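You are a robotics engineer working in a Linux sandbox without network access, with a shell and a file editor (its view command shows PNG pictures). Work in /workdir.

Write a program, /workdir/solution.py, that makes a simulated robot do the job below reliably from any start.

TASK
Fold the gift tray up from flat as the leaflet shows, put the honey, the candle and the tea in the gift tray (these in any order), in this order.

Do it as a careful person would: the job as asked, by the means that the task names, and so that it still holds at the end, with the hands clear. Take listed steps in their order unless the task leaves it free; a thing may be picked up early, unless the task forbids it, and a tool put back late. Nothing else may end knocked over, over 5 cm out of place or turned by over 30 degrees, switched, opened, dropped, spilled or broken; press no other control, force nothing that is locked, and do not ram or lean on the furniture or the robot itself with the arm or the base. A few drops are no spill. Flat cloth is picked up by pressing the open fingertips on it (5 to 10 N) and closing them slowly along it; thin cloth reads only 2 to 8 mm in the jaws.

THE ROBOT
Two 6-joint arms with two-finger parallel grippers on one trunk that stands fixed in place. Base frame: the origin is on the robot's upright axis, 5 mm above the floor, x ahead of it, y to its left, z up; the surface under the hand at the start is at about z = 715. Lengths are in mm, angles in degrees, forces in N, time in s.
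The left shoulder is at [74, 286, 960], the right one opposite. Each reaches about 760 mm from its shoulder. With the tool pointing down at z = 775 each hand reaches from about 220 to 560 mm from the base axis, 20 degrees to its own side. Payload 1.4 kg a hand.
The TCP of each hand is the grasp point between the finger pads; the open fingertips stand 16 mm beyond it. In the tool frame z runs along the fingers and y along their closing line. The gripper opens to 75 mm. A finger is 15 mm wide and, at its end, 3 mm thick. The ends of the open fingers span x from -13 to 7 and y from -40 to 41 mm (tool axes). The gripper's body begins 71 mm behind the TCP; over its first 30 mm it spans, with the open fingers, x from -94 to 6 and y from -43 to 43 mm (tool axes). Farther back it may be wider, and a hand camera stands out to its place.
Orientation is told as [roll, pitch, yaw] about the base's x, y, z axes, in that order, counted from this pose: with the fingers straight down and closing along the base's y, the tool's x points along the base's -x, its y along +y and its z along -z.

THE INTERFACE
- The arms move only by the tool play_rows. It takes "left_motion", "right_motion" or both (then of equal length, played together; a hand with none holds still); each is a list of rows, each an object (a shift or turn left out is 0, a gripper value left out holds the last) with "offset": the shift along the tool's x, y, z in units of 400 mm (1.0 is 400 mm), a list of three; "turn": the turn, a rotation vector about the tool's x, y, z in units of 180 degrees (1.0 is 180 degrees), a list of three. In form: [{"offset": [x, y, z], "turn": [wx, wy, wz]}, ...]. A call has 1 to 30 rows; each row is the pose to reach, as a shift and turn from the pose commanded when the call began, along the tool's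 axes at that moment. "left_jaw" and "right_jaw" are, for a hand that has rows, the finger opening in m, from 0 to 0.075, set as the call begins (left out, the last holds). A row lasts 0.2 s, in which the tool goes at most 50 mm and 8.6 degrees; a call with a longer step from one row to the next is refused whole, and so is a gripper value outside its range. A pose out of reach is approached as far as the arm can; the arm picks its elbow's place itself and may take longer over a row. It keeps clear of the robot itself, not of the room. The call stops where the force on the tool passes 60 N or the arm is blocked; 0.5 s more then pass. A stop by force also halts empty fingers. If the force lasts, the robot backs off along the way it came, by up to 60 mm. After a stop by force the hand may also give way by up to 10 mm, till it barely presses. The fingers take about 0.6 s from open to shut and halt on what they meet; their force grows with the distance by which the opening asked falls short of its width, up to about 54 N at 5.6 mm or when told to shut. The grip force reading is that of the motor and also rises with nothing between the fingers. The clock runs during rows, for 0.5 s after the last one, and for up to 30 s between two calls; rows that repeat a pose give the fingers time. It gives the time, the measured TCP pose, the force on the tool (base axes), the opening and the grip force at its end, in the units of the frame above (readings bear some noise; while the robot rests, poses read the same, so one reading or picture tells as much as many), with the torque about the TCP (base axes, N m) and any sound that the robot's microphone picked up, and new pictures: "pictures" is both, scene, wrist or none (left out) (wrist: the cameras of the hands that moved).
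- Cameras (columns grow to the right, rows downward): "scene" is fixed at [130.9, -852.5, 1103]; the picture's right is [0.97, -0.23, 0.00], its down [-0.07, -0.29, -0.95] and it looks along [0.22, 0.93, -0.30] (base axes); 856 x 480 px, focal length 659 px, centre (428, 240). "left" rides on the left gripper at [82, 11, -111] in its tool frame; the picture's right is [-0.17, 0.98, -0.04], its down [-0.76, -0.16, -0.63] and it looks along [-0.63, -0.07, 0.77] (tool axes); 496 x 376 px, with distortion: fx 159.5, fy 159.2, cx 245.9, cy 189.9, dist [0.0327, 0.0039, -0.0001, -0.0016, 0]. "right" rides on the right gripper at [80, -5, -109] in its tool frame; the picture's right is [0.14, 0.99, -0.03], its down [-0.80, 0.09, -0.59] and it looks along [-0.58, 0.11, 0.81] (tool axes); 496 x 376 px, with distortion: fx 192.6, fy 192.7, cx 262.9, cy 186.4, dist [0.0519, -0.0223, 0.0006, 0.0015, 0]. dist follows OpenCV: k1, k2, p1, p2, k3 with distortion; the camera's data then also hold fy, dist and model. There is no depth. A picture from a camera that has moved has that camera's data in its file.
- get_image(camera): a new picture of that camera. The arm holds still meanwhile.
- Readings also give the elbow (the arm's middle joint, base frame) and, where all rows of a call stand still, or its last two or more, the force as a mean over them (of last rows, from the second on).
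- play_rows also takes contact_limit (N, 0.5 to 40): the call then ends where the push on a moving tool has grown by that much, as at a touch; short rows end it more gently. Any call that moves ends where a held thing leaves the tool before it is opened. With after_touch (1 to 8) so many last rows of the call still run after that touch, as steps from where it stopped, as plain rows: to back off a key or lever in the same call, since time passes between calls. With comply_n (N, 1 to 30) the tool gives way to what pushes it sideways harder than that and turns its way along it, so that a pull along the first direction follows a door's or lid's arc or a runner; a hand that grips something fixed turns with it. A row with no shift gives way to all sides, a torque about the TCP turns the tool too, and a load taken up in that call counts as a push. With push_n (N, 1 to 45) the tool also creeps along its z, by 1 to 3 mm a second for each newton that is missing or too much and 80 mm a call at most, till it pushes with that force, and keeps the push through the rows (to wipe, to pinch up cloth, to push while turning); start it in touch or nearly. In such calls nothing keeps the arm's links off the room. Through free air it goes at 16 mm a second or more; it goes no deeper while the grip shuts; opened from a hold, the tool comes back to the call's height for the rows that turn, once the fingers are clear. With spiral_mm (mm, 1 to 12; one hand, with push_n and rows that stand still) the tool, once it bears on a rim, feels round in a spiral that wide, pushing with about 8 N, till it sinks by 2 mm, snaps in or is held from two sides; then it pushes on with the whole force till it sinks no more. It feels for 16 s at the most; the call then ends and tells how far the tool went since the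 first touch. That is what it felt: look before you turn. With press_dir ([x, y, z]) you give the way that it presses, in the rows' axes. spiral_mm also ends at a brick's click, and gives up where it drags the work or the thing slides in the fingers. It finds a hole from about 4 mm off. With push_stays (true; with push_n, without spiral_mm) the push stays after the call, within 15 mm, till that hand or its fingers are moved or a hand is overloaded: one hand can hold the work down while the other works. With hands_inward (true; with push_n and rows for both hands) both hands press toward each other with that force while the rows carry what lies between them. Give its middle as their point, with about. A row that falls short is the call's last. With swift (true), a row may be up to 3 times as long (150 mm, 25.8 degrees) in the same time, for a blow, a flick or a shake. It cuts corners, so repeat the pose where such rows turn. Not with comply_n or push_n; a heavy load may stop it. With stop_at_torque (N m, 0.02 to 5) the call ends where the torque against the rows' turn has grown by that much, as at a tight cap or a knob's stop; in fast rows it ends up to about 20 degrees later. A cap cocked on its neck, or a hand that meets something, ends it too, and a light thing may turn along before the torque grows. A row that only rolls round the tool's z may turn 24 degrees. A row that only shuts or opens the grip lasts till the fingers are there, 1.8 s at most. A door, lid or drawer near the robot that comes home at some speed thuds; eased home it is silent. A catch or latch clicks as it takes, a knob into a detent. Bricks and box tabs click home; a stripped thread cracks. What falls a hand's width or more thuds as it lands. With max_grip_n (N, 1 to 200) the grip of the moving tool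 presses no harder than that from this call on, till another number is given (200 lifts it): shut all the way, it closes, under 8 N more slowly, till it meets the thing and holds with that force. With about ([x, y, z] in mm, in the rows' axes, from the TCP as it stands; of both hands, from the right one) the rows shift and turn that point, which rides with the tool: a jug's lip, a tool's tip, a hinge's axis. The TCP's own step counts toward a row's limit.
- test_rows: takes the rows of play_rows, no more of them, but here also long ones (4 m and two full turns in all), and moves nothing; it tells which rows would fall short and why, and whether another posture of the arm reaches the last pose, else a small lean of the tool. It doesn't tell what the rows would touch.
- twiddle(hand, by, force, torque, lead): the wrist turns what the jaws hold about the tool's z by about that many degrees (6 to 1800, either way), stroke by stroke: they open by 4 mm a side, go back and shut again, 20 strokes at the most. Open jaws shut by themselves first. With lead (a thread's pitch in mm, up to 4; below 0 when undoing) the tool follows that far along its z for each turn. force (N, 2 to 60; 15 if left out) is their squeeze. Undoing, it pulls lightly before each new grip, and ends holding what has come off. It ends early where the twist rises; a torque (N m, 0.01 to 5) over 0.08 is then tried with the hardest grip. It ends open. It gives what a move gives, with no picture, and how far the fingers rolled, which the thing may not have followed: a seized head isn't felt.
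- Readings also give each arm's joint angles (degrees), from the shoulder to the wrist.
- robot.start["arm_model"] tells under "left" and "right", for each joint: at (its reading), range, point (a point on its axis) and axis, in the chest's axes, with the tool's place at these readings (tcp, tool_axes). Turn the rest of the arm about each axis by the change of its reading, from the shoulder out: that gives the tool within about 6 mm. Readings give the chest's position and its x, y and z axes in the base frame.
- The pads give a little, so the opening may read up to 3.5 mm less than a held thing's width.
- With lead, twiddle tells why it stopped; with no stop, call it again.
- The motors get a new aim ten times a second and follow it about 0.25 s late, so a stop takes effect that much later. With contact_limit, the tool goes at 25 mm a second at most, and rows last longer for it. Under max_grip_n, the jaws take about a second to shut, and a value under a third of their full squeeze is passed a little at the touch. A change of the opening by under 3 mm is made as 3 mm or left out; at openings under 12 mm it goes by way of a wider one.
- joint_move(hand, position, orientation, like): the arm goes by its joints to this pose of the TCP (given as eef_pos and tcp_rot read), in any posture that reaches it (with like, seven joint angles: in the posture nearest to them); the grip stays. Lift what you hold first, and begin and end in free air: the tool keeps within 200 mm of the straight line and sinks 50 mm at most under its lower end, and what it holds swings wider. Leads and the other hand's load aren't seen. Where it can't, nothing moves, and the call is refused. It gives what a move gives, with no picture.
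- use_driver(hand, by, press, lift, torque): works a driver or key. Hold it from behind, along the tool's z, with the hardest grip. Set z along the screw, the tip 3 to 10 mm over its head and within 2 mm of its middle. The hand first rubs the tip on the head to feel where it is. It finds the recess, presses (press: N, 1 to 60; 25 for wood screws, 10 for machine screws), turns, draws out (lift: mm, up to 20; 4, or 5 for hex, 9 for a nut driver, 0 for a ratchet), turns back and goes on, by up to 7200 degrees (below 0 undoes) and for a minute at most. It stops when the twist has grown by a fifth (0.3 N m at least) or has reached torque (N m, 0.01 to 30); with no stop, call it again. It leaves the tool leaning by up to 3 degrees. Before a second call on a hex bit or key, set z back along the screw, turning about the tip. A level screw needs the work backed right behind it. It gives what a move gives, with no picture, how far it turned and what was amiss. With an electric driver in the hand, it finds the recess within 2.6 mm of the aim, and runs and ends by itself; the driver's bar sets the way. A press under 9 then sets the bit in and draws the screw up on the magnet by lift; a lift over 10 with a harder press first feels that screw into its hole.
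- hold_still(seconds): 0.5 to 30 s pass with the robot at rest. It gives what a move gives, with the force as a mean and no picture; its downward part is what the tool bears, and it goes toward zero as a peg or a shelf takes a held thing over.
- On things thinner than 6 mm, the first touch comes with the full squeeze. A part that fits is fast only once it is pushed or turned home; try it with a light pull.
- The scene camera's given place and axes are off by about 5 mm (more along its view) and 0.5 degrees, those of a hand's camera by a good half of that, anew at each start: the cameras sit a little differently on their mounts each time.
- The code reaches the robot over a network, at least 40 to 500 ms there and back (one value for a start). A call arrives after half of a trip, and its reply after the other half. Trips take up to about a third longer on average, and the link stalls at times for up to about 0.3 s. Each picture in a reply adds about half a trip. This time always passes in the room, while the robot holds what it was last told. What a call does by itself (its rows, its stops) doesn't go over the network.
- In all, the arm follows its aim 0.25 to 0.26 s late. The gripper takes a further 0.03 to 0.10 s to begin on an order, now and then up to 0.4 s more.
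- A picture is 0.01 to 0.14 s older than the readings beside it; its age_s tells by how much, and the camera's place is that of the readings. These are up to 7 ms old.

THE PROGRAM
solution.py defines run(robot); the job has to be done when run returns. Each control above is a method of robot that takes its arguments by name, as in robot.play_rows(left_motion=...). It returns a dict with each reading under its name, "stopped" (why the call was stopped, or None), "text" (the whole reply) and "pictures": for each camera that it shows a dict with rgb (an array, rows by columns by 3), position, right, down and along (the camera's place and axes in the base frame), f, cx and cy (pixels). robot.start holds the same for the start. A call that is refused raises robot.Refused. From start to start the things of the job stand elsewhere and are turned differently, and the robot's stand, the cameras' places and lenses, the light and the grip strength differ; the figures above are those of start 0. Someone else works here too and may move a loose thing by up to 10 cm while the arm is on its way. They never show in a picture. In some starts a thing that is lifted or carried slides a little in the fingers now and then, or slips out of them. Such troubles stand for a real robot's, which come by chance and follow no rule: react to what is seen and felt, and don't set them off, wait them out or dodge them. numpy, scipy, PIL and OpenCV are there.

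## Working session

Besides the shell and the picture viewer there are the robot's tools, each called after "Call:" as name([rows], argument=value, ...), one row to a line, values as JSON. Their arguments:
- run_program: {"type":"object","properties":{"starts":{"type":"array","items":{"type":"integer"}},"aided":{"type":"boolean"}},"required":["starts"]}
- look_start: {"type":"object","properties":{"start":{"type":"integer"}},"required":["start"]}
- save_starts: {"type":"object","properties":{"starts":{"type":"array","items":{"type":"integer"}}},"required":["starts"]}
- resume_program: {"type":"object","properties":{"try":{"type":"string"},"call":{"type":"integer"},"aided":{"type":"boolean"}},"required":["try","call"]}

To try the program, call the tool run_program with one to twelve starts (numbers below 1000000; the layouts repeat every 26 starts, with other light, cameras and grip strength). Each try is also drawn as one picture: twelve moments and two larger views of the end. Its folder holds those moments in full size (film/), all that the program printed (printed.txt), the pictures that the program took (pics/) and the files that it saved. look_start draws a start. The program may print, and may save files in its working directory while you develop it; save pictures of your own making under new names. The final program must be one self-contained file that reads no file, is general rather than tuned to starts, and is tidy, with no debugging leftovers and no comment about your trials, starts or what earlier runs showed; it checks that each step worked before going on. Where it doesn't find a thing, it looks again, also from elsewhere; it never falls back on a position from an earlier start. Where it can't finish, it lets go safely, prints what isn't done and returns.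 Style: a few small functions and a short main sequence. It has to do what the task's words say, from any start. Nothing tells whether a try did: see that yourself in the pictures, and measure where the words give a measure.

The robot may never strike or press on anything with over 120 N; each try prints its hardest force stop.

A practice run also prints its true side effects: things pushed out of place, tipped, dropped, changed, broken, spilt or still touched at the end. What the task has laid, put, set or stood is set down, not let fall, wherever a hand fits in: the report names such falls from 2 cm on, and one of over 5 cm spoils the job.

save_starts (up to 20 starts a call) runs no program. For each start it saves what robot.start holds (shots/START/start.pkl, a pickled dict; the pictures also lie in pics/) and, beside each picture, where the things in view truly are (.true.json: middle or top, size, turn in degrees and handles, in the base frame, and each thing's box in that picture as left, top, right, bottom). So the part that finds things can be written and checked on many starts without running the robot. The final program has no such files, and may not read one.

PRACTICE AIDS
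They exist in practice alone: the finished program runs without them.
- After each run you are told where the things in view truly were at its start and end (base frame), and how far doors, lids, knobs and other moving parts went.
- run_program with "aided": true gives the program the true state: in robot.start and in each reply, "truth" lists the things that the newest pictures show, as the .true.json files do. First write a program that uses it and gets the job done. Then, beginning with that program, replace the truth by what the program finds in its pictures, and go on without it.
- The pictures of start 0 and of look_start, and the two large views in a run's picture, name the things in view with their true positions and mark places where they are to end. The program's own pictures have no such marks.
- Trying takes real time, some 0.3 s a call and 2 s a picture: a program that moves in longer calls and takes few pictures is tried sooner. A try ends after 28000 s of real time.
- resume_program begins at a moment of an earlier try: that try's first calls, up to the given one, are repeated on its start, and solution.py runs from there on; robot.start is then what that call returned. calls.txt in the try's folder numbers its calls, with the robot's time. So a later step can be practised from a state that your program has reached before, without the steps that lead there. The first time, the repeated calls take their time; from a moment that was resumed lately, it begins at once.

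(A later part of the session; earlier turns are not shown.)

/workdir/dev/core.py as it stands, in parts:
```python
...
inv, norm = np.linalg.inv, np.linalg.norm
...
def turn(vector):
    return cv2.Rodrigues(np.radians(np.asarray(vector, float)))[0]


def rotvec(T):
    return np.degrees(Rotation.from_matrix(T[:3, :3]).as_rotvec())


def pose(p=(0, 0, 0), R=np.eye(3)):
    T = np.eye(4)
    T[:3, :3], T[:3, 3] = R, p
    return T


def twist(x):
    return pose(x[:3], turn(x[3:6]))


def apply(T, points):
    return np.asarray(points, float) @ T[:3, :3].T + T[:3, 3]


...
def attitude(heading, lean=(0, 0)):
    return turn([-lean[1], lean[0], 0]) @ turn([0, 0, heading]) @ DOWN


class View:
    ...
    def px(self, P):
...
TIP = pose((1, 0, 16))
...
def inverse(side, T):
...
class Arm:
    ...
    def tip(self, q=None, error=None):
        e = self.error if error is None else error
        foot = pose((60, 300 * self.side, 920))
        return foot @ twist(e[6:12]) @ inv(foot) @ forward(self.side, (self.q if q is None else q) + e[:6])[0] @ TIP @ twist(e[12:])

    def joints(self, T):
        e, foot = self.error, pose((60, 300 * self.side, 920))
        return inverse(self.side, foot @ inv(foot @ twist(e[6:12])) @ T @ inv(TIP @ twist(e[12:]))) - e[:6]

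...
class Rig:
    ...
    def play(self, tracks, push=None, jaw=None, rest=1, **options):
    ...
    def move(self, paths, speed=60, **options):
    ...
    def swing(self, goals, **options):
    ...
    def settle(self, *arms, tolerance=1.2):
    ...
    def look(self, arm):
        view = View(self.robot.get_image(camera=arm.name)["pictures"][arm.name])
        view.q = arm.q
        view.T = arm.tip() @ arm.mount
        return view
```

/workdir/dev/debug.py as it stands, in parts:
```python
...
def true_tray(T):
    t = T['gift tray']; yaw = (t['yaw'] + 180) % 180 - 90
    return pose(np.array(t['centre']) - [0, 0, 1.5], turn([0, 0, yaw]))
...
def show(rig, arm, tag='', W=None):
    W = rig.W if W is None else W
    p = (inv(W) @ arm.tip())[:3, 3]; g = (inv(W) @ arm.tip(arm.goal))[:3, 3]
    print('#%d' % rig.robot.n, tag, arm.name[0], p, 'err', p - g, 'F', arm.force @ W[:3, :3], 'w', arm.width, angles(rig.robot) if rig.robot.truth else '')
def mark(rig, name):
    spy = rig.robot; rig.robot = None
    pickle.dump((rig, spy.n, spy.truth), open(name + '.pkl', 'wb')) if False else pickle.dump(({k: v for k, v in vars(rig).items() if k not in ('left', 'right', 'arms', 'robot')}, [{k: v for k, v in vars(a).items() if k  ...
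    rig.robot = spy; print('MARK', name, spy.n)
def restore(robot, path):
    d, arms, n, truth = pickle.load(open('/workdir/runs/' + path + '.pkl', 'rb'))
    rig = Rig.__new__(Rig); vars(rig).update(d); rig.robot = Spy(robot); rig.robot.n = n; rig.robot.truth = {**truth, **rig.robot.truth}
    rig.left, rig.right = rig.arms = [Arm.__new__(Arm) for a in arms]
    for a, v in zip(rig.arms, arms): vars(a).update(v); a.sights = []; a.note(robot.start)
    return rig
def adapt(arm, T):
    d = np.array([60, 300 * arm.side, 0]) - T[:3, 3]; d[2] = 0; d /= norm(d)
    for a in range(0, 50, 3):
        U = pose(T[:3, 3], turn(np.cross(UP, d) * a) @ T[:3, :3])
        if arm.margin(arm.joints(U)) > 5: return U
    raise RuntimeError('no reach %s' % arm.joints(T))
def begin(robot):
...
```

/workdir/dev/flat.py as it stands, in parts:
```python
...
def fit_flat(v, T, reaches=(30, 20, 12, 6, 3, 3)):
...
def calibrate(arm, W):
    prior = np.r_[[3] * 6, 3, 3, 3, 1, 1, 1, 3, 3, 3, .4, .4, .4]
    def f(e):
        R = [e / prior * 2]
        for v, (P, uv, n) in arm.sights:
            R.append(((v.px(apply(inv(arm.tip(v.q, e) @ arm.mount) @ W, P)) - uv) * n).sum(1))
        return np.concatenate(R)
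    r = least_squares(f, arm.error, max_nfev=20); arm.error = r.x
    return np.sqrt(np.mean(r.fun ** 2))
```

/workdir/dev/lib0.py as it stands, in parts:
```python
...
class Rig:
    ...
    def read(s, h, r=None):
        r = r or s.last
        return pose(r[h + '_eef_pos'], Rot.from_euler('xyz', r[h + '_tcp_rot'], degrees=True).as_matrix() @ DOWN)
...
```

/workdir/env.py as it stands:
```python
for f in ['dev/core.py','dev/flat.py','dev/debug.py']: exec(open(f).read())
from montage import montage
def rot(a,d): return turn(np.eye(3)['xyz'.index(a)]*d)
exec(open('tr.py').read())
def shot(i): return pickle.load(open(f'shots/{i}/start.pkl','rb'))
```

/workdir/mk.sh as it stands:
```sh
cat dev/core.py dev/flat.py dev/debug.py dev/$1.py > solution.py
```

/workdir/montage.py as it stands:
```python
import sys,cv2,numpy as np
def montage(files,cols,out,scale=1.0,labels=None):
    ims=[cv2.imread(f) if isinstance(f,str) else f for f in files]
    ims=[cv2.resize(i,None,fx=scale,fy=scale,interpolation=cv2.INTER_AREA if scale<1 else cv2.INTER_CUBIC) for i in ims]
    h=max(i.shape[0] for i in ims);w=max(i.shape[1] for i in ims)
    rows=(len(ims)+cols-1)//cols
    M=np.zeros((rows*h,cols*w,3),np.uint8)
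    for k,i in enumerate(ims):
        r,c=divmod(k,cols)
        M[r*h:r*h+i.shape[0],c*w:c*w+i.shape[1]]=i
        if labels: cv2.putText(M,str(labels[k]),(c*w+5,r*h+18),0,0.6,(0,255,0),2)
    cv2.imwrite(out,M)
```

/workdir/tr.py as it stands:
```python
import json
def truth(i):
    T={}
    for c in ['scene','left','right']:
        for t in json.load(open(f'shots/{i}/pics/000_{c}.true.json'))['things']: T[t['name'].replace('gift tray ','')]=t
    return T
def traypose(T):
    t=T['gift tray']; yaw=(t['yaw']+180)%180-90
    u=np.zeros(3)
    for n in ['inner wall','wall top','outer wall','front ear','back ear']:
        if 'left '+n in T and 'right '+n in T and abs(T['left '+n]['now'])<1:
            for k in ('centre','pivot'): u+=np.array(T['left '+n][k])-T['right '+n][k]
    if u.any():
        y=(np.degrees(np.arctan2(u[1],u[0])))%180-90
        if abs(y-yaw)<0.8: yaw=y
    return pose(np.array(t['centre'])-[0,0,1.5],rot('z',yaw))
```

Call:
resume_program(try="011_start25", call=21, aided=true)

```text
start 25: the program ran to its end; ended at 90 s after 17 calls; force stops 0; side effects: none; picture: runs/013_start25/film.png
truly, at the start (base frame, mm): gift tray middle [416.0, -82.0, 717.0], turned -97.0 degrees; honey middle [543.0, 363.0, 746.0], turned 72.0 degrees; gift tray inside top [420.0, -82.0, 718.0], turned -97.0 degrees; candle middle [591.0, -423.0, 749.0], turned -9.0 degrees; tea middle [265.0, -357.0, 752.0], turned -104.0 degrees; gift tray right front ear middle [309.0, -199.0, 717.0], turned to 0.0 degrees (shut 90.0, open 0.0); gift tray left front ear middle [340.0, 58.0, 717.0], turned to 0.0 degrees (shut 90.0, open 0.0); gift tray right inner wall middle [393.0, -269.0, 717.0], turned to 0.0 degrees (shut 90.0, open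 0.0); gift tray right wall top middle [396.0, -240.0, 717.0], turned to 0.0 degrees (shut 90.0, open 0.0); gift tray right outer wall middle [400.0, -211.0, 717.0], turned to 0.0 degrees (shut 90.0, open 0.0); gift tray front wall middle [323.0, -70.0, 717.0], turned to 0.0 degrees (shut 90.0, open 0.0); gift tray left outer wall middle [431.0, 47.0, 717.0], turned to 0.0 degrees (shut 90.0, open 0.0); gift tray left wall top middle [435.0, 77.0, 717.0], turned to 0.0 degrees (shut 90.0, open 0.0); gift tray left inner wall middle [438.0, 106.0, 717.0], turned to 0.0 degrees (shut 90.0, open 0.0); gift tray right back ear middle [491.0, -221.0, 717.0], turned to 0.0 degrees (shut 90.0, open 0.0); gift tray back wall middle [508.0, -93.0, 717.0], turned to 0.0 degrees (shut 90.0, open 0.0)
truly, at the end (base frame, mm): gift tray middle [401.0, -89.0, 717.0], turned -96.0 degrees; honey middle [543.0, 363.0, 746.0], turned 72.0 degrees; gift tray inside top [405.0, -90.0, 718.0], turned -96.0 degrees; candle middle [591.0, -423.0, 749.0], turned -9.0 degrees; tea middle [265.0, -357.0, 752.0], turned -104.0 degrees; gift tray front wall middle [308.0, -79.0, 722.0], turned to 11.1 degrees (shut 90.0, open 0.0); gift tray right front ear middle [296.0, -208.0, 722.0], turned to 0.0 degrees (shut 90.0, open 0.0); gift tray right outer wall middle [386.0, -218.0, 717.0], turned to 0.0 degrees (shut 90.0, open 0.0); gift tray left front ear middle [324.0, 49.0, 722.0], turned to 0.0 degrees (shut 90.0, open 0.0); gift tray back wall middle [493.0, -99.0, 717.0], turned to 0.0 degrees (shut 90.0, open 0.0); gift tray left inner wall middle [421.0, 99.0, 717.0], turned to -0.0 degrees (shut 90.0, open 0.0); gift tray right inner wall middle [380.0, -277.0, 717.0], turned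 to -0.0 degrees (shut 90.0, open 0.0); gift tray left outer wall middle [415.0, 40.0, 717.0], turned to 0.2 degrees (shut 90.0, open 0.0); gift tray left wall top middle [418.0, 70.0, 717.0], turned to -0.0 degrees (shut 90.0, open 0.0); gift tray right back ear middle [478.0, -228.0, 717.0], turned to 0.0 degrees (shut 90.0, open 0.0); gift tray left back ear middle [506.0, 30.0, 717.0], turned to 0.0 degrees (shut 90.0, open 0.0)
truly, parts that move: gift tray right front ear turns from 90 (shut) to 0 (open) degrees: 0 at the start, 0 to 0 on the way, 0 at the end; gift tray left front ear turns from 90 (shut) to 0 (open) degrees: 0 at the start, 0 to 0 on the way, 0 at the end; gift tray right inner wall turns from 90 (shut) to 0 (open) degrees: 0 at the start, 0 to 0 on the way, -0 at the end; gift tray right wall top turns from 90 (shut) to 0 (open) degrees: 0 at the start, 0 to 0 on the way, -0 at the end; gift tray right outer wall turns from 90 (shut) to 0 (open) degrees: 0 at the start, 0 to 0 on the way, 0 at the end; gift tray front wall turns from 90 (shut) to 0 (open) degrees: 0 at the start, 0 to 11.1 on the way, 11.1 at the end; gift tray left outer wall turns from 90 (shut) to 0 (open) degrees: 0 at the start, 0 to 0.2 on the way, 0.2 at the end; gift tray left wall top turns from 90 (shut) to 0 (open) degrees: 0 at the start, 0 to 0 on the way, -0 at the end
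MARK hover 24
#29  r [-91.6 -49.4   9.6] err [0.4 0.6 2.6] F [-1.  -0.8  6.9] w 75.0 tray [416, -82, 717] -7 tilt 0 
#30  r [-99.3 -51.4   2.1] err [-7.3 -1.4 -4.9] F [ 4.4  0.7 33.3] w 74.3 tray [416, -82, 717] -7 tilt 0 
#31 grip 19.5 r [-99.6 -52.5   2.1] err [-7.6 -2.5 -4.9] F [-1.7  0.7 31.8] w 62.8 tray [411, -81, 717] -7 tilt 0 
9
#32 0.0 r [-87.9 -59.9  16.4] err [-0.7 -9.9 -7.2] F [ 2.7  3.3 20.2] w 40.5 tray [404, -87, 717] -6 tilt 0 FW=11
[-3.  33.6  2.7] [0.11, -0.29, -0.06]
#34  r [-108.6  -63.3   31.4] err [-21.4 -13.3   7.8] F [2.7 2.3 7.3] w 74.3 tray [394, -92, 717] -6 tilt 0 FW=11
#35  r [-86.3 -45.7  47.5] err [ 0.9  4.3 -1.1] F [ 0.7  0.7 -1.4] w 74.8 tray [401, -89, 717] -6 tilt 0 FW=11
MARK up 36
#37  r [-86.3 -45.7  47.5] err [ 0.9  4.3 -1.1] F [ 0.7  0.7 -1.4] w 74.8 tray [401, -89, 717] -6 tilt 0 FW=11
#38  r [-86.3 -45.7  47.5] err [ 0.9  4.3 -1.1] F [ 0.7  0.7 -1.4] w 74.8 tray [401, -89, 717] -6 tilt 0 FW=11
```

```bash
cd /workdir && cat > dev/e8.py <<'EOF'
def run(robot):
    rig = restore(robot, '013_start25/up'); L, R = rig.arms
    W = rig.W = true_tray(rig.robot.truth)
    A = lambda a: attitude(90, (a, -10))
    Y = -70
    rig.swing({R: W @ pose((-140, Y, 40), A(-25))}, jaw={R: 0}, max_grip_n=20)
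    H = adapt(L, W @ pose((0, 70, 25), attitude(0, (0, 25))))
    rig.swing({L: H}); rig.look(L)
    rig.move({L: [pose((0, 0, -12)) @ H]}, jaw={L: 0})
    rig.move({L: [pose((0, 0, -23)) @ H]}, speed=20); show(rig, L)
    rig.play({L: [L.goal]}, push={L: (0, 0, -25)}, rest=3); show(rig, L)
    W = rig.W = true_tray(rig.robot.truth)
    rig.move({R: [W @ pose((-135, Y, 8), A(-25))]}, speed=30); show(rig, R)
    rig.move({R: [W @ pose((-114, Y, 8), A(-25))]}, speed=30); show(rig, R)
    rig.look(R)
    def at(a, out=0):
        r = np.radians(a)
        return W @ pose((-66.5 - 53 * np.cos(r) + 7 - out, Y, 53 * np.sin(r) - 2 - out * 0.4), A(-25))
    for a in (15, 20, 25, 30, 35, 40, 45, 50):
        rig.move({R: [at(a)]}, speed=30); show(rig, R, a)
    rig.move({R: [at(50, 25)]}, speed=30); show(rig, R, 'back')
    for a in (50, 60, 70, 80, 90):
        rig.move({R: [at(a)]}, speed=30); show(rig, R, a)
    rig.move({R: [at(90, 35)]}, speed=30); show(rig, R, 'back')
    for a in (90, 100, 110, 120, 130):
        rig.move({R: [at(a)]}, speed=30); show(rig, R, a)
    rig.look(R)
    rig.move({R: [at(90, 35)]}, speed=30); show(rig, R, 'back')
    mark(rig, 'end')
EOF
sh mk.sh e8
```

```text
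(no output)
```

Call:
resume_program(try="013_start25", call=36, aided=true)

```text
start 25: the program ran to its end; ended at 112 s after 31 calls; force stops 0; side effects: gift is still touched; picture: runs/014_start25/film.png
truly, at the start (base frame, mm): gift tray middle [416.0, -82.0, 717.0], turned -97.0 degrees; honey middle [543.0, 363.0, 746.0], turned 72.0 degrees; gift tray inside top [420.0, -82.0, 718.0], turned -97.0 degrees; candle middle [591.0, -423.0, 749.0], turned -9.0 degrees; tea middle [265.0, -357.0, 752.0], turned -104.0 degrees; gift tray right front ear middle [309.0, -199.0, 717.0], turned to 0.0 degrees (shut 90.0, open 0.0); gift tray left front ear middle [340.0, 58.0, 717.0], turned to 0.0 degrees (shut 90.0, open 0.0); gift tray right inner wall middle [393.0, -269.0, 717.0], turned to 0.0 degrees (shut 90.0, open 0.0); gift tray right wall top middle [396.0, -240.0, 717.0], turned to 0.0 degrees (shut 90.0, open 0.0); gift tray right outer wall middle [400.0, -211.0, 717.0], turned to 0.0 degrees (shut 90.0, open 0.0); gift tray front wall middle [323.0, -70.0, 717.0], turned to 0.0 degrees (shut 90.0, open 0.0); gift tray left outer wall middle [431.0, 47.0, 717.0], turned to 0.0 degrees (shut 90.0, open 0.0); gift tray left wall top middle [435.0, 77.0, 717.0], turned to 0.0 degrees (shut 90.0, open 0.0); gift tray left inner wall middle [438.0, 106.0, 717.0], turned to 0.0 degrees (shut 90.0, open 0.0); gift tray right back ear middle [491.0, -221.0, 717.0], turned to 0.0 degrees (shut 90.0, open 0.0); gift tray back wall middle [508.0, -93.0, 717.0], turned to 0.0 degrees (shut 90.0, open 0.0)
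truly, at the end (base frame, mm): gift tray middle [405.0, -91.0, 717.0], turned -94.0 degrees; honey middle [543.0, 363.0, 746.0], turned 72.0 degrees; gift tray inside top [409.0, -91.0, 718.0], turned -94.0 degrees; candle middle [591.0, -423.0, 749.0], turned -9.0 degrees; tea middle [265.0, -357.0, 752.0], turned -104.0 degrees; gift tray left outer wall middle [414.0, 38.0, 717.0], turned to 0.2 degrees (shut 90.0, open 0.0); gift tray right front ear middle [306.0, -214.0, 722.0], turned to 0.0 degrees (shut 90.0, open 0.0); gift tray front wall middle [313.0, -85.0, 723.0], turned to 13.1 degrees (shut 90.0, open 0.0); gift tray left wall top middle [416.0, 68.0, 717.0], turned to -0.0 degrees (shut 90.0, open 0.0); gift tray left front ear middle [323.0, 44.0, 722.0], turned to 0.0 degrees (shut 90.0, open 0.0); gift tray left back ear middle [506.0, 32.0, 717.0], turned to 0.0 degrees (shut 90.0, open 0.0); gift tray left inner wall middle [418.0, 98.0, 717.0], turned to -0.0 degrees (shut 90.0, open 0.0); gift tray back wall middle [498.0, -98.0, 717.0], turned to 0.0 degrees (shut 90.0, open 0.0); gift tray right outer wall middle [396.0, -221.0, 717.0], turned to 0.0 degrees (shut 90.0, open 0.0); gift tray right wall top middle [394.0, -251.0, 717.0], turned to -0.0 degrees (shut 90.0, open 0.0); gift tray right inner wall middle [392.0, -280.0, 717.0], turned to -0.0 degrees (shut 90.0, open 0.0)
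truly, parts that move: gift tray right front ear turns from 90 (shut) to 0 (open) degrees: 0 at the start, 0 to 0 on the way, 0 at the end; gift tray left front ear turns from 90 (shut) to 0 (open) degrees: 0 at the start, 0 to 0 on the way, 0 at the end; gift tray right inner wall turns from 90 (shut) to 0 (open) degrees: 0 at the start, 0 to 0 on the way, -0 at the end; gift tray right wall top turns from 90 (shut) to 0 (open) degrees: 0 at the start, 0 to 0 on the way, -0 at the end; gift tray right outer wall turns from 90 (shut) to 0 (open) degrees: 0 at the start, 0 to 0 on the way, 0 at the end; gift tray front wall turns from 90 (shut) to 0 (open) degrees: 0 at the start, 0 to 22.4 on the way, 13.1 at the end; gift tray left outer wall turns from 90 (shut) to 0 (open) degrees: 0 at the start, 0 to 0.2 on the way, 0.2 at the end; gift tray left wall top turns from 90 (shut) to 0 (open) degrees: 0 at the start, 0 to 0 on the way, -0 at the end
  1.5] F [-18.3  -2.4  30.2] w 0.0 tray [400, -89, 717] -6 tilt 0 FW=11
#46 15 r [-133.5  -74.4   10.1] err [-22.8  -4.4  -1.7] F [-15.5  -0.5  22. ] w 0.0 tray [400, -89, 717] -6 tilt 0 FW=11
#47 20 r [-133.4  -74.5   10.3] err [-24.1  -4.5  -5.8] F [-13.    1.1  14.2] w 0.0 tray [400, -89, 717] -6 tilt 0 FW=11
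#48 25 r [-118.9  -72.5   14.6] err [-11.3  -2.5  -5.8] F [-3.6 -1.8  0.2] w 0.0 tray [402, -90, 717] -6 tilt 0 FW=11
#49 30 r [-118.4  -72.7   15.1] err [-13.   -2.7  -9.4] F [-2.3  0.5 -2.6] w 0.0 tray [402, -90, 717] -6 tilt 0 FW=11
#50 35 r [-116.6  -73.8   17.9] err [-13.7  -3.8 -10.5] F [-3.8  0.  -3.7] w 0.0 tray [402, -90, 717] -5 tilt 0 FW=14
#51 40 r [-113.3  -75.3   20.6] err [-13.2  -5.3 -11.5] F [-4.1  0.6 -3.7] w 0.0 tray [404, -91, 717] -5 tilt 0 FW=17
#52 45 r [-111.6  -76.    23.1] err [-14.6  -6.  -12.4] F [-2.6  0.6 -4.1] w 0.0 tray [404, -91, 717] -4 tilt 0 FW=20
#53 50 r [-109.4  -77.1   24.9] err [-15.8  -7.1 -13.7] F [-2.4 -0.1 -4.4] w 0.0 tray [405, -91, 717] -4 tilt 0 FW=22
#54 back r [-118.9  -69.2   24.8] err [-0.3  0.8 -3.8] F [0.6 1.  1.6] w 0.0 tray [405, -91, 717] -4 tilt 0 FW=13
#55 50 r [-91.6 -67.9  34.6] err [ 2.   2.1 -4. ] F [-0.6 -1.2 -2.9] w 0.0 tray [405, -91, 717] -4 tilt 0 FW=13
#56 60 r [-84.3 -66.8  40.7] err [ 1.7  3.2 -3.2] F [-0.6 -0.2 -2.7] w 0.0 tray [405, -91, 717] -4 tilt 0 FW=13
#57 70 r [-76.1 -67.   43.4] err [ 1.5  3.  -4.4] F [ 0.2  0.1 -3. ] w 0.0 tray [405, -91, 717] -4 tilt 0 FW=13
#58 80 r [-67.1 -67.9  46.1] err [ 1.6  2.1 -4.1] F [-1.4 -0.7  0.6] w 0.0 tray [405, -91, 717] -4 tilt 0 FW=13
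#59 90 r [-56.4 -65.5  48.2] err [ 3.1  4.5 -2.8] F [-2.4 -2.   1. ] w 0.0 tray [405, -91, 717] -4 tilt 0 FW=13
#60 back r [-94.4 -68.4  33.9] err [ 0.1  1.6 -3.1] F [ 0.4 -0.1  2.6] w 0.0 tray [405, -91, 717] -4 tilt 0 FW=13
#61 90 r [-57.1 -67.   46.6] err [ 2.4  3.  -4.4] F [-1.1 -0.3 -1.6] w 0.0 tray [405, -91, 717] -4 tilt 0 FW=13
#62 100 r [-47.5 -67.1  47.3] err [ 2.8  2.9 -2.9] F [-1.9 -1.3  1.1] w 0.0 tray [405, -91, 717] -4 tilt 0 FW=13
#63 110 r [-39.1 -65.5  44.1] err [ 2.3  4.5 -3.7] F [-3.  -0.7  1.7] w 0.0 tray [405, -91, 717] -4 tilt 0 FW=13
#64 120 r [-31.3 -66.8  40.3] err [ 1.7  3.2 -3.6] F [-1.9 -0.2  1.7] w 0.0 tray [405, -91, 717] -4 tilt 0 FW=13
#65 130 r [-23.6 -67.4  35.4] err [ 1.8  2.6 -3.2] F [-2.7 -1.5  1.3] w 0.0 tray [405, -91, 717] -4 tilt 0 FW=13
#67 back r [-95.1 -69.7  32.7] err [-0.6  0.3 -4.3] F [ 1.4  0.5 -2. ] w 0.0 tray [405, -91, 717] -4 tilt 0 FW=13
MARK end 67
```

```bash
cd /workdir && head -6 runs/014_start25/printed.txt | cut -c1-170; python3 -c "
from montage import montage
import glob,cv2
f=sorted(glob.glob('runs/014_start25/pics/*.png'))[-2:]+sorted(glob.glob('runs/013_start25/pics/*right.png'))[-1:]+sorted(glob.glob('runs/014_start25/film/*.png'))[3:4]
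print(f)
montage(f,2,'m1.png',1.3)"
```

```text
   #37 TEXT right hand out of reach, approached as far as the arm can: row 20 (row 20: the arm would meet the robot's body; short by 3.0 mm and 1.0 degrees)
#41  l [-4.9 72.   1.1] err [-4.9  2.  -0.9] F [-3.   2.2  3.4] w 0.0 tray [400, -89, 717] -6 tilt 0 FW=11
#42  l [-6.7 75.9 -4.8] err [-6.7  5.9 -6.8] F [-0.1  1.9 28.3] w 0.0 tray [400, -89, 717] -6 tilt 0 FW=11
#43  r [-136.7  -72.8   10. ] err [-1.7 -2.8  2. ] F [-6.3 -1.8 15. ] w 0.0 tray [400, -89, 717] -6 tilt 0 FW=11
#44  r [-134.1  -74.5    9.5] err [-20.1  -4.5   1.5] F [-18.3  -2.4  30.2] w 0.0 tray [400, -89, 717] -6 tilt 0 FW=11
#46 15 r [-133.5  -74.4   10.1] err [-22.8  -4.4  -1.7] F [-15.5  -0.5  22. ] w 0.0 tray [400, -89, 717] -6 tilt 0 FW=11
['runs/014_start25/pics/059_right.png', 'runs/014_start25/pics/085_right.png', 'runs/013_start25/pics/043_right.png', 'runs/014_start25/film/03_57s.png']
```

View /workdir/m1.png

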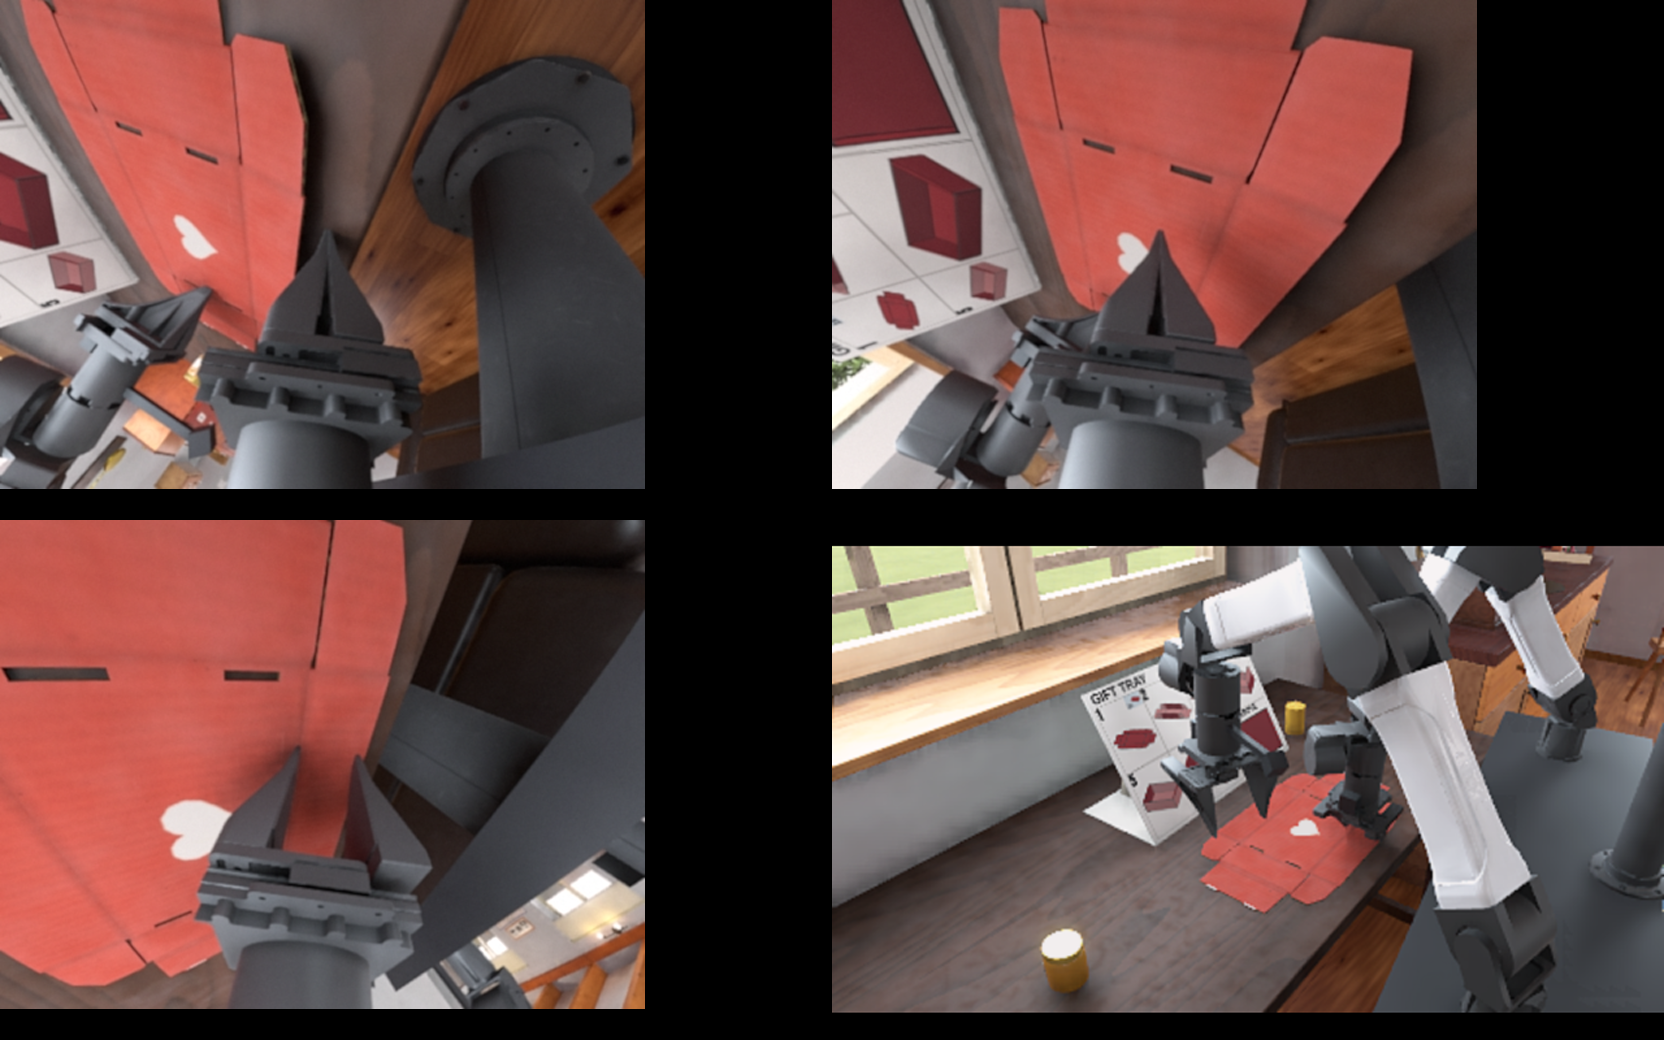

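```bash
cd /workdir && cat > b1.py <<'EOF'
exec(open('env.py').read())
d, arms, n, tr = pickle.load(open('runs/011_start25/cal.pkl','rb'))
for a in arms: print(a['name'], a['error'])
ims=[]
for i in (25,0,2):
  s=shot(i)
  for name in ('left','right'):
    arm=Arm(s,name); v=View(s['pictures'][name]); im=cv2.resize(v.rgb[...,::-1],None,fx=3,fy=3,interpolation=cv2.INTER_CUBIC)
    for sy in (1,-1):
        P=np.array([(6,sy*37.5,0),(6,sy*40,0),(6,sy*37.5,-30),(6,sy*37.5,-70),(-6,sy*37.5,0)])
        for u in (v.px(apply(inv(arm.mount),P))+.5)*3: cv2.circle(im,tuple(int(x) for x in u),2,(0,255,0),-1)
    c=((v.px(apply(inv(arm.mount),np.array([6,0,0])))+.5)*3).astype(int)
    ims.append(im[c[1]-70:c[1]+300,c[0]-330:c[0]+330])
montage(ims,2,'m1.png')
EOF
python3 b1.py
```

```text
left [ 0.4  0.6  0.7 -3.4  0.9 -1.8 -5.2 -1.   3.1  0.1 -0.  -0.   1.3 -2.4  0.  -0.5  0.3  0.1]
right [ 0.1 -0.6  0.3  1.2  1.1  0.   8.   1.3  0.1  0.1  1.   0.   3.  -1.4 -8.5 -0.1  0.2  0. ]
```

View /workdir/m1.png

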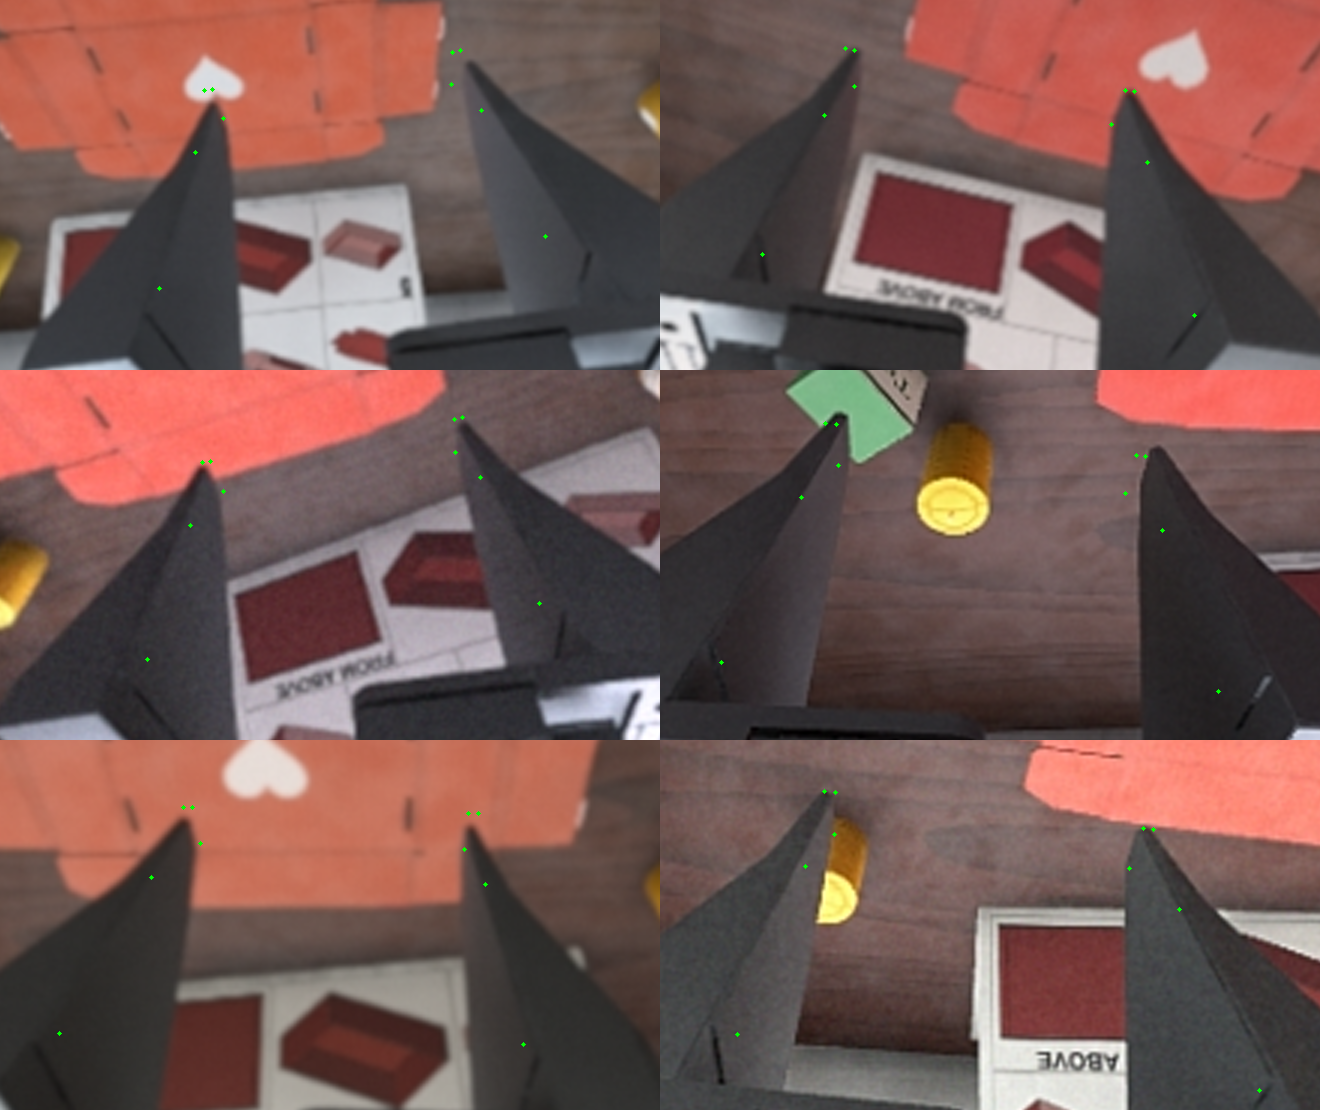

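```bash
cd /workdir && cat runs/011_start25/pics/004_right.json; echo; cat >> env.py <<'EOF'
import json, glob
def loadview(f):
    d=json.load(open(f[:-4]+'.json')); d['rgb']=cv2.imread(f)[...,::-1].copy(); return View(d)
EOF
cat > b2.py <<'EOF'
exec(open('env.py').read())
d, arms, n, tr = pickle.load(open('runs/011_start25/cal.pkl','rb')); W=d['W']
s=shot(25); ims=[]
for a in arms:
    arm=Arm(s,a['name']); print(a['name'], View(s['pictures'][a['name']]).f, View(s['pictures'][a['name']]).dist)
    for f in sorted(glob.glob('runs/011_start25/pics/*%s.png'%a['name']))[:8]:
        v=loadview(f); q=inverse(arm.side,v.T@inv(arm.mount)@inv(TIP)); C=arm.tip(q,a['error'])@arm.mount
        T,sg=fit_flat(v,inv(C)@W); tip=inv(T)@inv(arm.mount); m=inv(W)@arm.tip(q,a['error']); r=inv(W)@arm.tip(q,np.zeros(18))
        res=((v.px(apply(T,sg[0]))-sg[1])*sg[2]).sum(1)
        print(f[-13:], len(sg[0]), '%.2f'%res.std(), q, 'tip',tip[:3,3],'vs model',(tip-m)[:3,3],rotvec(tip@inv(m)),'vs raw',(tip-r)[:3,3],rotvec(tip@inv(r)))
EOF
python3 b2.py
```

```text
{"position": [314.3, -224.9, 1003.6], "right": [0.0062, 0.9973, -0.0736], "down": [0.7636, 0.0428, 0.6442], "along": [0.6456, -0.0602, -0.7614], "f": 177.2, "cx": 238.5, "cy": 199.3, "fy": 176.7, "dist": [-0.0051, -0.0052, 0.0001, -0.0021, 0], "model": "radial", "age_s": 0.048}
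left [156.9 156.7] [0. 0. 0. 0. 0.]
/000_left.png 194 0.11 [43.9 16.1 83.3 80.3 90.2 43.1] tip [-165.5  115.1  255.4] vs model [-1.4  0.8 -0.2] [-0.2 -0.2 -0.1] vs raw [ 2.  -8.8 -5.1] [-0.1 -2.1 -2.4]
/003_left.png 197 0.12 [28.  48.  54.1 76.7 88.9 23.2] tip [ -0.8 156.3 165.8] vs model [-0.3  2.7  0.5] [-0.2 -0.   0.1] vs raw [ 3.3 -4.4 -5.6] [ 0.5 -2.  -2.2]
/007_left.png 125 0.10 [26.6 44.3 79.  37.6 75.9 24.5] tip [ 36.7 108.4  98.8] vs model [ 0.2 -0.2 -0.2] [ 0.2  0.1 -0.2] vs raw [ 1.6 -6.6 -3.6] [ 1.3 -2.5 -2.1]
/011_left.png 183 0.13 [ 30.3  36.1  90.5  47.1  70.2 -33. ] tip [-46.8 138.6  98.8] vs model [0.6 0.5 0.3] [0.1 0.2 0.2] vs raw [ 2.1 -4.2 -4.5] [ 0.7 -3.  -1.9]
/014_left.png 151 0.12 [ 32.3  44.8  77.2  56.1  79.4 -61.9] tip [ -4.1 151.4  87.6] vs model [-0.6  0.5  0.6] [-0.   0.4  0.2] vs raw [ 1.7 -4.2 -4. ] [ 0.2 -2.7 -2. ]
/018_left.png 170 0.10 [28.7 53.3 68.3 52.3 70.3 -4.7] tip [  1.1 108.4  69.2] vs model [-0.1 -0.7  0.5] [ 0.   0.  -0.2] vs raw [ 0.7 -6.3 -5.3] [ 0.7 -2.8 -2.4]
/022_left.png 122 0.09 [21.9 45.1 75.4 58.9 79.1 57.8] tip [ -3.9 150.5 106.6] vs model [-1.5  0.1 -0.2] [-0.1 -0.6 -0.2] vs raw [ 1.2 -5.9 -5.9] [ 0.4 -2.6 -2.6]
/032_left.png 106 0.11 [ 54.   57.2  77.2  45.7  90.9 -40.7] tip [-86.1  41.8  -2.4] vs model [ 1.7  0.8 -1.1] [0.3 0.4 0.2] vs raw [ 0.8 -5.4 -5.9] [-0.2 -2.1 -2.1]
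right [177.2 176.7] [-0. -0.  0. -0.  0.]
000_right.png 188 0.10 [10.5  5.9 95.3 79.1 89.5 10.2] tip [ -87.8 -178.9  269.3] vs model [-0.9 -0.4  0. ] [ 0.2 -0.1 -0.1] vs raw [-0.3 -4.6  6.8] [-1.1  1.7 -0. ]
004_right.png 190 0.10 [10.2 26.7 90.3 61.5 89.7 17.4] tip [   1.1 -148.3  172. ] vs model [ 0.5 -1.4  1.1] [ 0.1  0.1 -0.1] vs raw [-0.6 -4.9  6.9] [-1.1  1.9 -0.1]
008_right.png 124 0.08 [  6.7  26.4 111.2  21.3  73.9  16.3] tip [  39.4 -109.9   96.6] vs model [ 0.8  0.8 -0. ] [-0.2  0.3  0.2] vs raw [-3.  -4.6  0.6] [-1.3  2.1 -0. ]
012_right.png 173 0.13 [ 10.8  16.4 122.2  33.3  70.3 -40.8] tip [ -46.3 -143.1   98.9] vs model [ 0.3 -0.3 -0.5] [-0.1 -0.1 -0.2] vs raw [ 1.  -8.6  2.8] [-1.5  1.7 -0.2]
015_right.png 138 0.14 [ 14.3  23.4 114.4  36.6  80.  -68.4] tip [  -2.2 -151.8   88.9] vs model [-0.8 -0.5 -0.2] [ 0.3 -0.1 -0.2] vs raw [ 1.7 -7.4  4.4] [-1.3  1.5 -0.2]
019_right.png 160 0.09 [ 10.3  32.7 106.8  32.   70.4 -11.4] tip [   1.  -108.3   70.4] vs model [0.6 1.1 0.9] [-0.2  0.   0.2] vs raw [-0.6 -6.1  4.1] [-1.5  1.8  0.2]
023_right.png 113 0.10 [  0.7  26.8 107.6  42.8  79.3  47.8] tip [  -2.7 -150.1  107.5] vs model [ 0.7  0.3 -0.1] [0.1 0.1 0.2] vs raw [-2.  -1.4  4.3] [-0.9  1.9  0.2]
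026_right.png 154 0.10 [-2.7 24.4 98.8 55.3 89.1  4.6] tip [  -0.9 -229.6  149.6] vs model [ 0.6  1.4 -0.2] [0.6 0.  0.1] vs raw [-1.6 -1.   5.6] [-0.5  2.1  0.2]
```

```bash
cd /workdir && python3 - <<'EOF'
import re
s=open('dev/core.py').read()
s=s.replace("+ e[:6])[0] @ TIP @ twist(e[12:])\n","""+ e[:6])[0] @ TIP

    def eye(self, q=None, error=None):
        return self.tip(q, error) @ self.mount @ twist((self.error if error is None else error)[12:])
""").replace("T @ inv(TIP @ twist(e[12:]))) - e[:6]","T @ inv(TIP)) - e[:6]").replace("view.T = arm.tip() @ arm.mount","view.T = arm.eye()")
open('dev/core.py','w').write(s)
s=open('dev/flat.py').read()
s=s.replace("arm.tip(v.q, e) @ arm.mount","arm.eye(v.q, e)").replace("3, 3, 3, .4, .4, .4]","2.5, 2.5, 6, .4, .4, .4]")
open('dev/flat.py','w').write(s)
EOF
cat > dev/e9.py <<'EOF'
def ratchet(rig, arm, E, heading, P=28, G=12, roll=22, passes=4, half=None):
    # E: frame at the edge, x inward
    A = lambda a: attitude(heading, (a, 0))
    at = lambda a, w, z=0: E @ pose((67, 0, 3 + z), turn([0, a, 0])) @ pose((-w / 2, 0, 0), A(0))
    rig.swing({arm: at(-2.5, 75, 60)}, jaw={arm: 75})
    rig.move({arm: [at(-2.5, 75, 10)]}); rig.settle(arm); rig.look(arm)
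    rig.move({arm: [at(-2.5, 75, -1)]}, speed=25); show(rig, arm, 'down')
    push = {arm: (0, 0, -P)}
    rig.play({arm: [arm.goal]}, push=push, rest=2); show(rig, arm, 'press')
    for k in range(passes):
        rig.move({arm: [at(-2.5, 67, -1)]}, push=push, jaw={arm: 0}, max_grip_n=G, rest=5); show(rig, arm, 'grip %s' % rig.reply[arm.name + '_gripper_force'])
        w = arm.width
        rig.move({arm: [at(a, w, -1) for a in np.linspace(0, roll, 4)]}, push=push); show(rig, arm, 'roll %s' % rig.reply[arm.name + '_gripper_force'])
        if arm.width < 45:
            rig.move({arm: [at(roll, 20, -1)]}, push={arm: (0, 0, -10)}, jaw={arm: 0}, max_grip_n=30, rest=5); show(rig, arm, 'shut %s' % rig.reply[arm.name + '_gripper_force'])
            break
        rig.move({arm: [at(roll, 75, -1)]}, push={arm: (0, 0, -10)}, jaw={arm: 75}); show(rig, arm, 'open')
        rig.move({arm: [at(a, 75, -1) for a in np.linspace(roll, -2.5, 4)[1:]]}, push=push); show(rig, arm, 'back')
    rig.look(arm)
    rig.play({arm: [arm.goal]}, jaw={arm: 50})
    rig.move({arm: [arm.tip(arm.goal) @ pose((0, 0, -70))]}); show(rig, arm, 'off')

def run(robot):
    rig = begin(robot); W = rig.W; L, R = rig.arms
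    print(L.error, R.error)
    rig.swing({L: W @ pose((-30, 230, 150), attitude(-20))})
    rig.look(L)
    mark(rig, 'cal')
    ratchet(rig, R, W @ pose((-120, -40, 0)), 90)
    mark(rig, 'front')
    W = rig.W = true_tray(rig.robot.truth)
    ratchet(rig, R, W @ pose((120, -60, 0), turn([0, 0, 180])), -90)
    mark(rig, 'back')
EOF
sh mk.sh e9
```

```text
(no output)
```

Call:
run_program(starts=[25], aided=true)

```text
start 25: the program ran to its end; ended at 117 s after 69 calls; force stops 0; side effects: none; picture: runs/015_start25/film.png
truly, at the start (base frame, mm): gift tray middle [416.0, -82.0, 717.0], turned -97.0 degrees; honey middle [543.0, 363.0, 746.0], turned 72.0 degrees; gift tray inside top [420.0, -82.0, 718.0], turned -97.0 degrees; candle middle [591.0, -423.0, 749.0], turned -9.0 degrees; tea middle [265.0, -357.0, 752.0], turned -104.0 degrees; gift tray right front ear middle [309.0, -199.0, 717.0], turned to 0.0 degrees (shut 90.0, open 0.0); gift tray left front ear middle [340.0, 58.0, 717.0], turned to 0.0 degrees (shut 90.0, open 0.0); gift tray right inner wall middle [393.0, -269.0, 717.0], turned to 0.0 degrees (shut 90.0, open 0.0); gift tray right wall top middle [396.0, -240.0, 717.0], turned to 0.0 degrees (shut 90.0, open 0.0); gift tray right outer wall middle [400.0, -211.0, 717.0], turned to 0.0 degrees (shut 90.0, open 0.0); gift tray front wall middle [323.0, -70.0, 717.0], turned to 0.0 degrees (shut 90.0, open 0.0); gift tray left outer wall middle [431.0, 47.0, 717.0], turned to 0.0 degrees (shut 90.0, open 0.0); gift tray left wall top middle [435.0, 77.0, 717.0], turned to 0.0 degrees (shut 90.0, open 0.0); gift tray left inner wall middle [438.0, 106.0, 717.0], turned to 0.0 degrees (shut 90.0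, open 0.0); gift tray right back ear middle [491.0, -221.0, 717.0], turned to 0.0 degrees (shut 90.0, open 0.0); gift tray back wall middle [508.0, -93.0, 717.0], turned to 0.0 degrees (shut 90.0, open 0.0)
truly, at the end (base frame, mm): gift tray middle [389.0, -76.0, 717.0], turned -98.0 degrees; honey middle [543.0, 363.0, 746.0], turned 72.0 degrees; gift tray inside top [393.0, -77.0, 718.0], turned -98.0 degrees; candle middle [591.0, -423.0, 749.0], turned -9.0 degrees; tea middle [265.0, -357.0, 752.0], turned -104.0 degrees; gift tray back wall middle [481.0, -90.0, 720.0], turned to 6.4 degrees (shut 90.0, open 0.0); gift tray right back ear middle [461.0, -218.0, 720.0], turned to 0.1 degrees (shut 90.0, open 0.0); gift tray right outer wall middle [370.0, -205.0, 717.0], turned to 0.9 degrees (shut 90.0, open 0.0); gift tray right wall top middle [366.0, -235.0, 718.0], turned to -0.0 degrees (shut 90.0, open 0.0); gift tray right inner wall middle [362.0, -264.0, 718.0], turned to -0.0 degrees (shut 90.0, open 0.0); gift tray left inner wall middle [416.0, 111.0, 718.0], turned to -0.0 degrees (shut 90.0, open 0.0); gift tray left wall top middle [412.0, 82.0, 718.0], turned to -0.0 degrees (shut 90.0, open 0.0); gift tray front wall middle [297.0, -63.0, 722.0], turned to 12.1 degrees (shut 90.0, open 0.0); gift tray right front ear middle [280.0, -191.0, 722.0], turned to 0.0 degrees (shut 90.0, open 0.0); gift tray left outer wall middle [408.0, 52.0, 717.0], turned to 0.9 degrees (shut 90.0, open 0.0); gift tray left front ear middle [317.0, 65.0, 722.0], turned to 0.0 degrees (shut 90.0, open 0.0)
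truly, parts that move: gift tray right front ear turns from 90 (shut) to 0 (open) degrees: 0 at the start, 0 to 0.1 on the way, 0 at the end; gift tray left front ear turns from 90 (shut) to 0 (open) degrees: 0 at the start, 0 to 0 on the way, 0 at the end; gift tray right inner wall turns from 90 (shut) to 0 (open) degrees: 0 at the start, 0 to 0 on the way, -0 at the end; gift tray right wall top turns from 90 (shut) to 0 (open) degrees: 0 at the start, 0 to 0 on the way, -0 at the end; gift tray right outer wall turns from 90 (shut) to 0 (open) degrees: 0 at the start, 0 to 2.4 on the way, 0.9 at the end; gift tray front wall turns from 90 (shut) to 0 (open) degrees: 0 at the start, 0 to 32.3 on the way, 12.1 at the end; gift tray left outer wall turns from 90 (shut) to 0 (open) degrees: 0 at the start, 0 to 2.1 on the way, 0.9 at the end; gift tray left wall top turns from 90 (shut) to 0 (open) degrees: 0 at the start, 0 to 0 on the way, -0 at the end
.5 tray [414, -89, 729] -7 tilt 10 FW=11 LOW=2 ROW=2
#41 grip 13.7 r [-95.8 -57.1  -2.7] err [ -9.4 -17.1  -3.3] F [-1.1  1.5 25.4] w 49.4 tray [414, -89, 729] -7 tilt 11 FW=11 LOW=2 ROW=2
#42 roll 13.6 r [-90.6 -57.9   9.1] err [-14.7 -17.9  -2.2] F [-1.3  0.4 21. ] w 49.1 tray [415, -89, 717] -7 tilt 0 FW=27 LOW=1 ROW=0
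#43 open r [-102.8  -55.1   16.5] err [-15.  -15.1   0.4] F [2.2 0.1 5.2] w 74.8 tray [415, -89, 717] -7 tilt 0 FW=13 LOW=0 ROW=0
#44 back r [-107.8  -58.1   -1.8] err [-17.3 -18.1  -2.1] F [-1.6  0.9 23.6] w 74.8 tray [414, -89, 729] -7 tilt 11 FW=12 LOW=2 ROW=2
#47 off r [-93.1 -42.9  70.8] err [ 0.4 -2.9  0.5] F [ 0.  -0.1 -1.4] w 50.4 tray [416, -80, 717] -7 tilt 0 FW=12 LOW=0 ROW=0
MARK front 47
#54 down r [ 90.8 -58.1  -0.2] err [ 0.3  1.9 -0.5] F [ 0.5 -0.3  1.7] w 75.0 tray [416, -80, 717] -7 tilt 0 FW=12 ROW=0
#55 press r [ 86.3 -58.9  -9.1] err [-4.2  1.1 -9.5] F [ 0.1 -0.3 26.4] w 74.8 tray [416, -80, 717] -7 tilt 0 FW=12 ROW=0
#56 grip 13.5 r [ 83.7 -57.4  -6.3] err [-2.8  2.6 -6.8] F [ 3.7  1.5 20.6] w 67.2 tray [416, -81, 717] -7 tilt 0 FW=12
#57 roll 9.3 r [ 63.8 -61.8   4.6] err [-20.4  -1.8 -10. ] F [ 1.3 -0.2 27.6] w 62.8 tray [399, -82, 717] -6 tilt 0 BW=25 FW=12
#58 open r [ 74.6 -62.7  10. ] err [-13.1  -2.7  -6.1] F [-3.3 -1.3 13.6] w 74.5 tray [399, -82, 717] -6 tilt 0 BW=6 FW=12
#59 back r [ 76.4 -63.2  -5.9] err [-14.1  -3.2  -6.3] F [-3.3  1.3 25.8] w 74.1 tray [400, -82, 717] -6 tilt 0 BW=6 FW=12
#60 grip 8.7 r [ 79.6 -61.2  -6.8] err [-6.9 -1.2 -7.3] F [ 4.1  0.4 20.5] w 53.1 tray [404, -83, 717] -6 tilt 0 BW=6 FW=12
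#61 roll 12.6 r [ 63.1 -62.3   2.8] err [-14.5  -2.3  -9.1] F [ 0.3 -1.7 27.2] w 50.4 tray [391, -83, 717] -6 tilt 0 BW=27 FW=12
#62 open r [ 79.6 -63.8  11. ] err [-8.2 -3.8 -5. ] F [-3.7 -1.2 14.8] w 74.8 tray [391, -83, 717] -6 tilt 0 BW=7 FW=12
#63 back r [ 81.1 -64.2  -6.7] err [-9.4 -4.2 -7.1] F [-4.   0.4 26.2] w 74.5 tray [391, -83, 717] -6 tilt 0 BW=7 FW=12
#64 grip 4.4 r [ 80.4 -62.2  -7.1] err [-6.  -2.2 -7.6] F [ 2.9  2.2 25.9] w 55.6 tray [399, -81, 724] -8 tilt 6 BW=6 LOW=0 ROW=1
#65 roll 0.1 r [ 60.3 -62.5  -1.7] err [-18.5  -2.5 -14.2] F [ 0.  -1.2 24.9] w 17.8 tray [401, -81, 724] -9 tilt 6 BW=6 FW=12 LOW=1 ROW=1
#66 shut 0.1 r [ 55.8 -61.5   0.4] err [-6.5 -1.5 -5.4] F [1.7 0.1 6.5] w 0.0 tray [402, -80, 724] -9 tilt 6 BW=6 FW=12 LOW=1 ROW=1
#69 off r [ 37.2 -59.5  72.5] err [1.2 0.5 1.8] F [ 2.6  1.6 -0.9] w 50.0 tray [389, -76, 717] -8 tilt 0 BW=6 FW=12 LOW=0 ROW=0
MARK back 69
```

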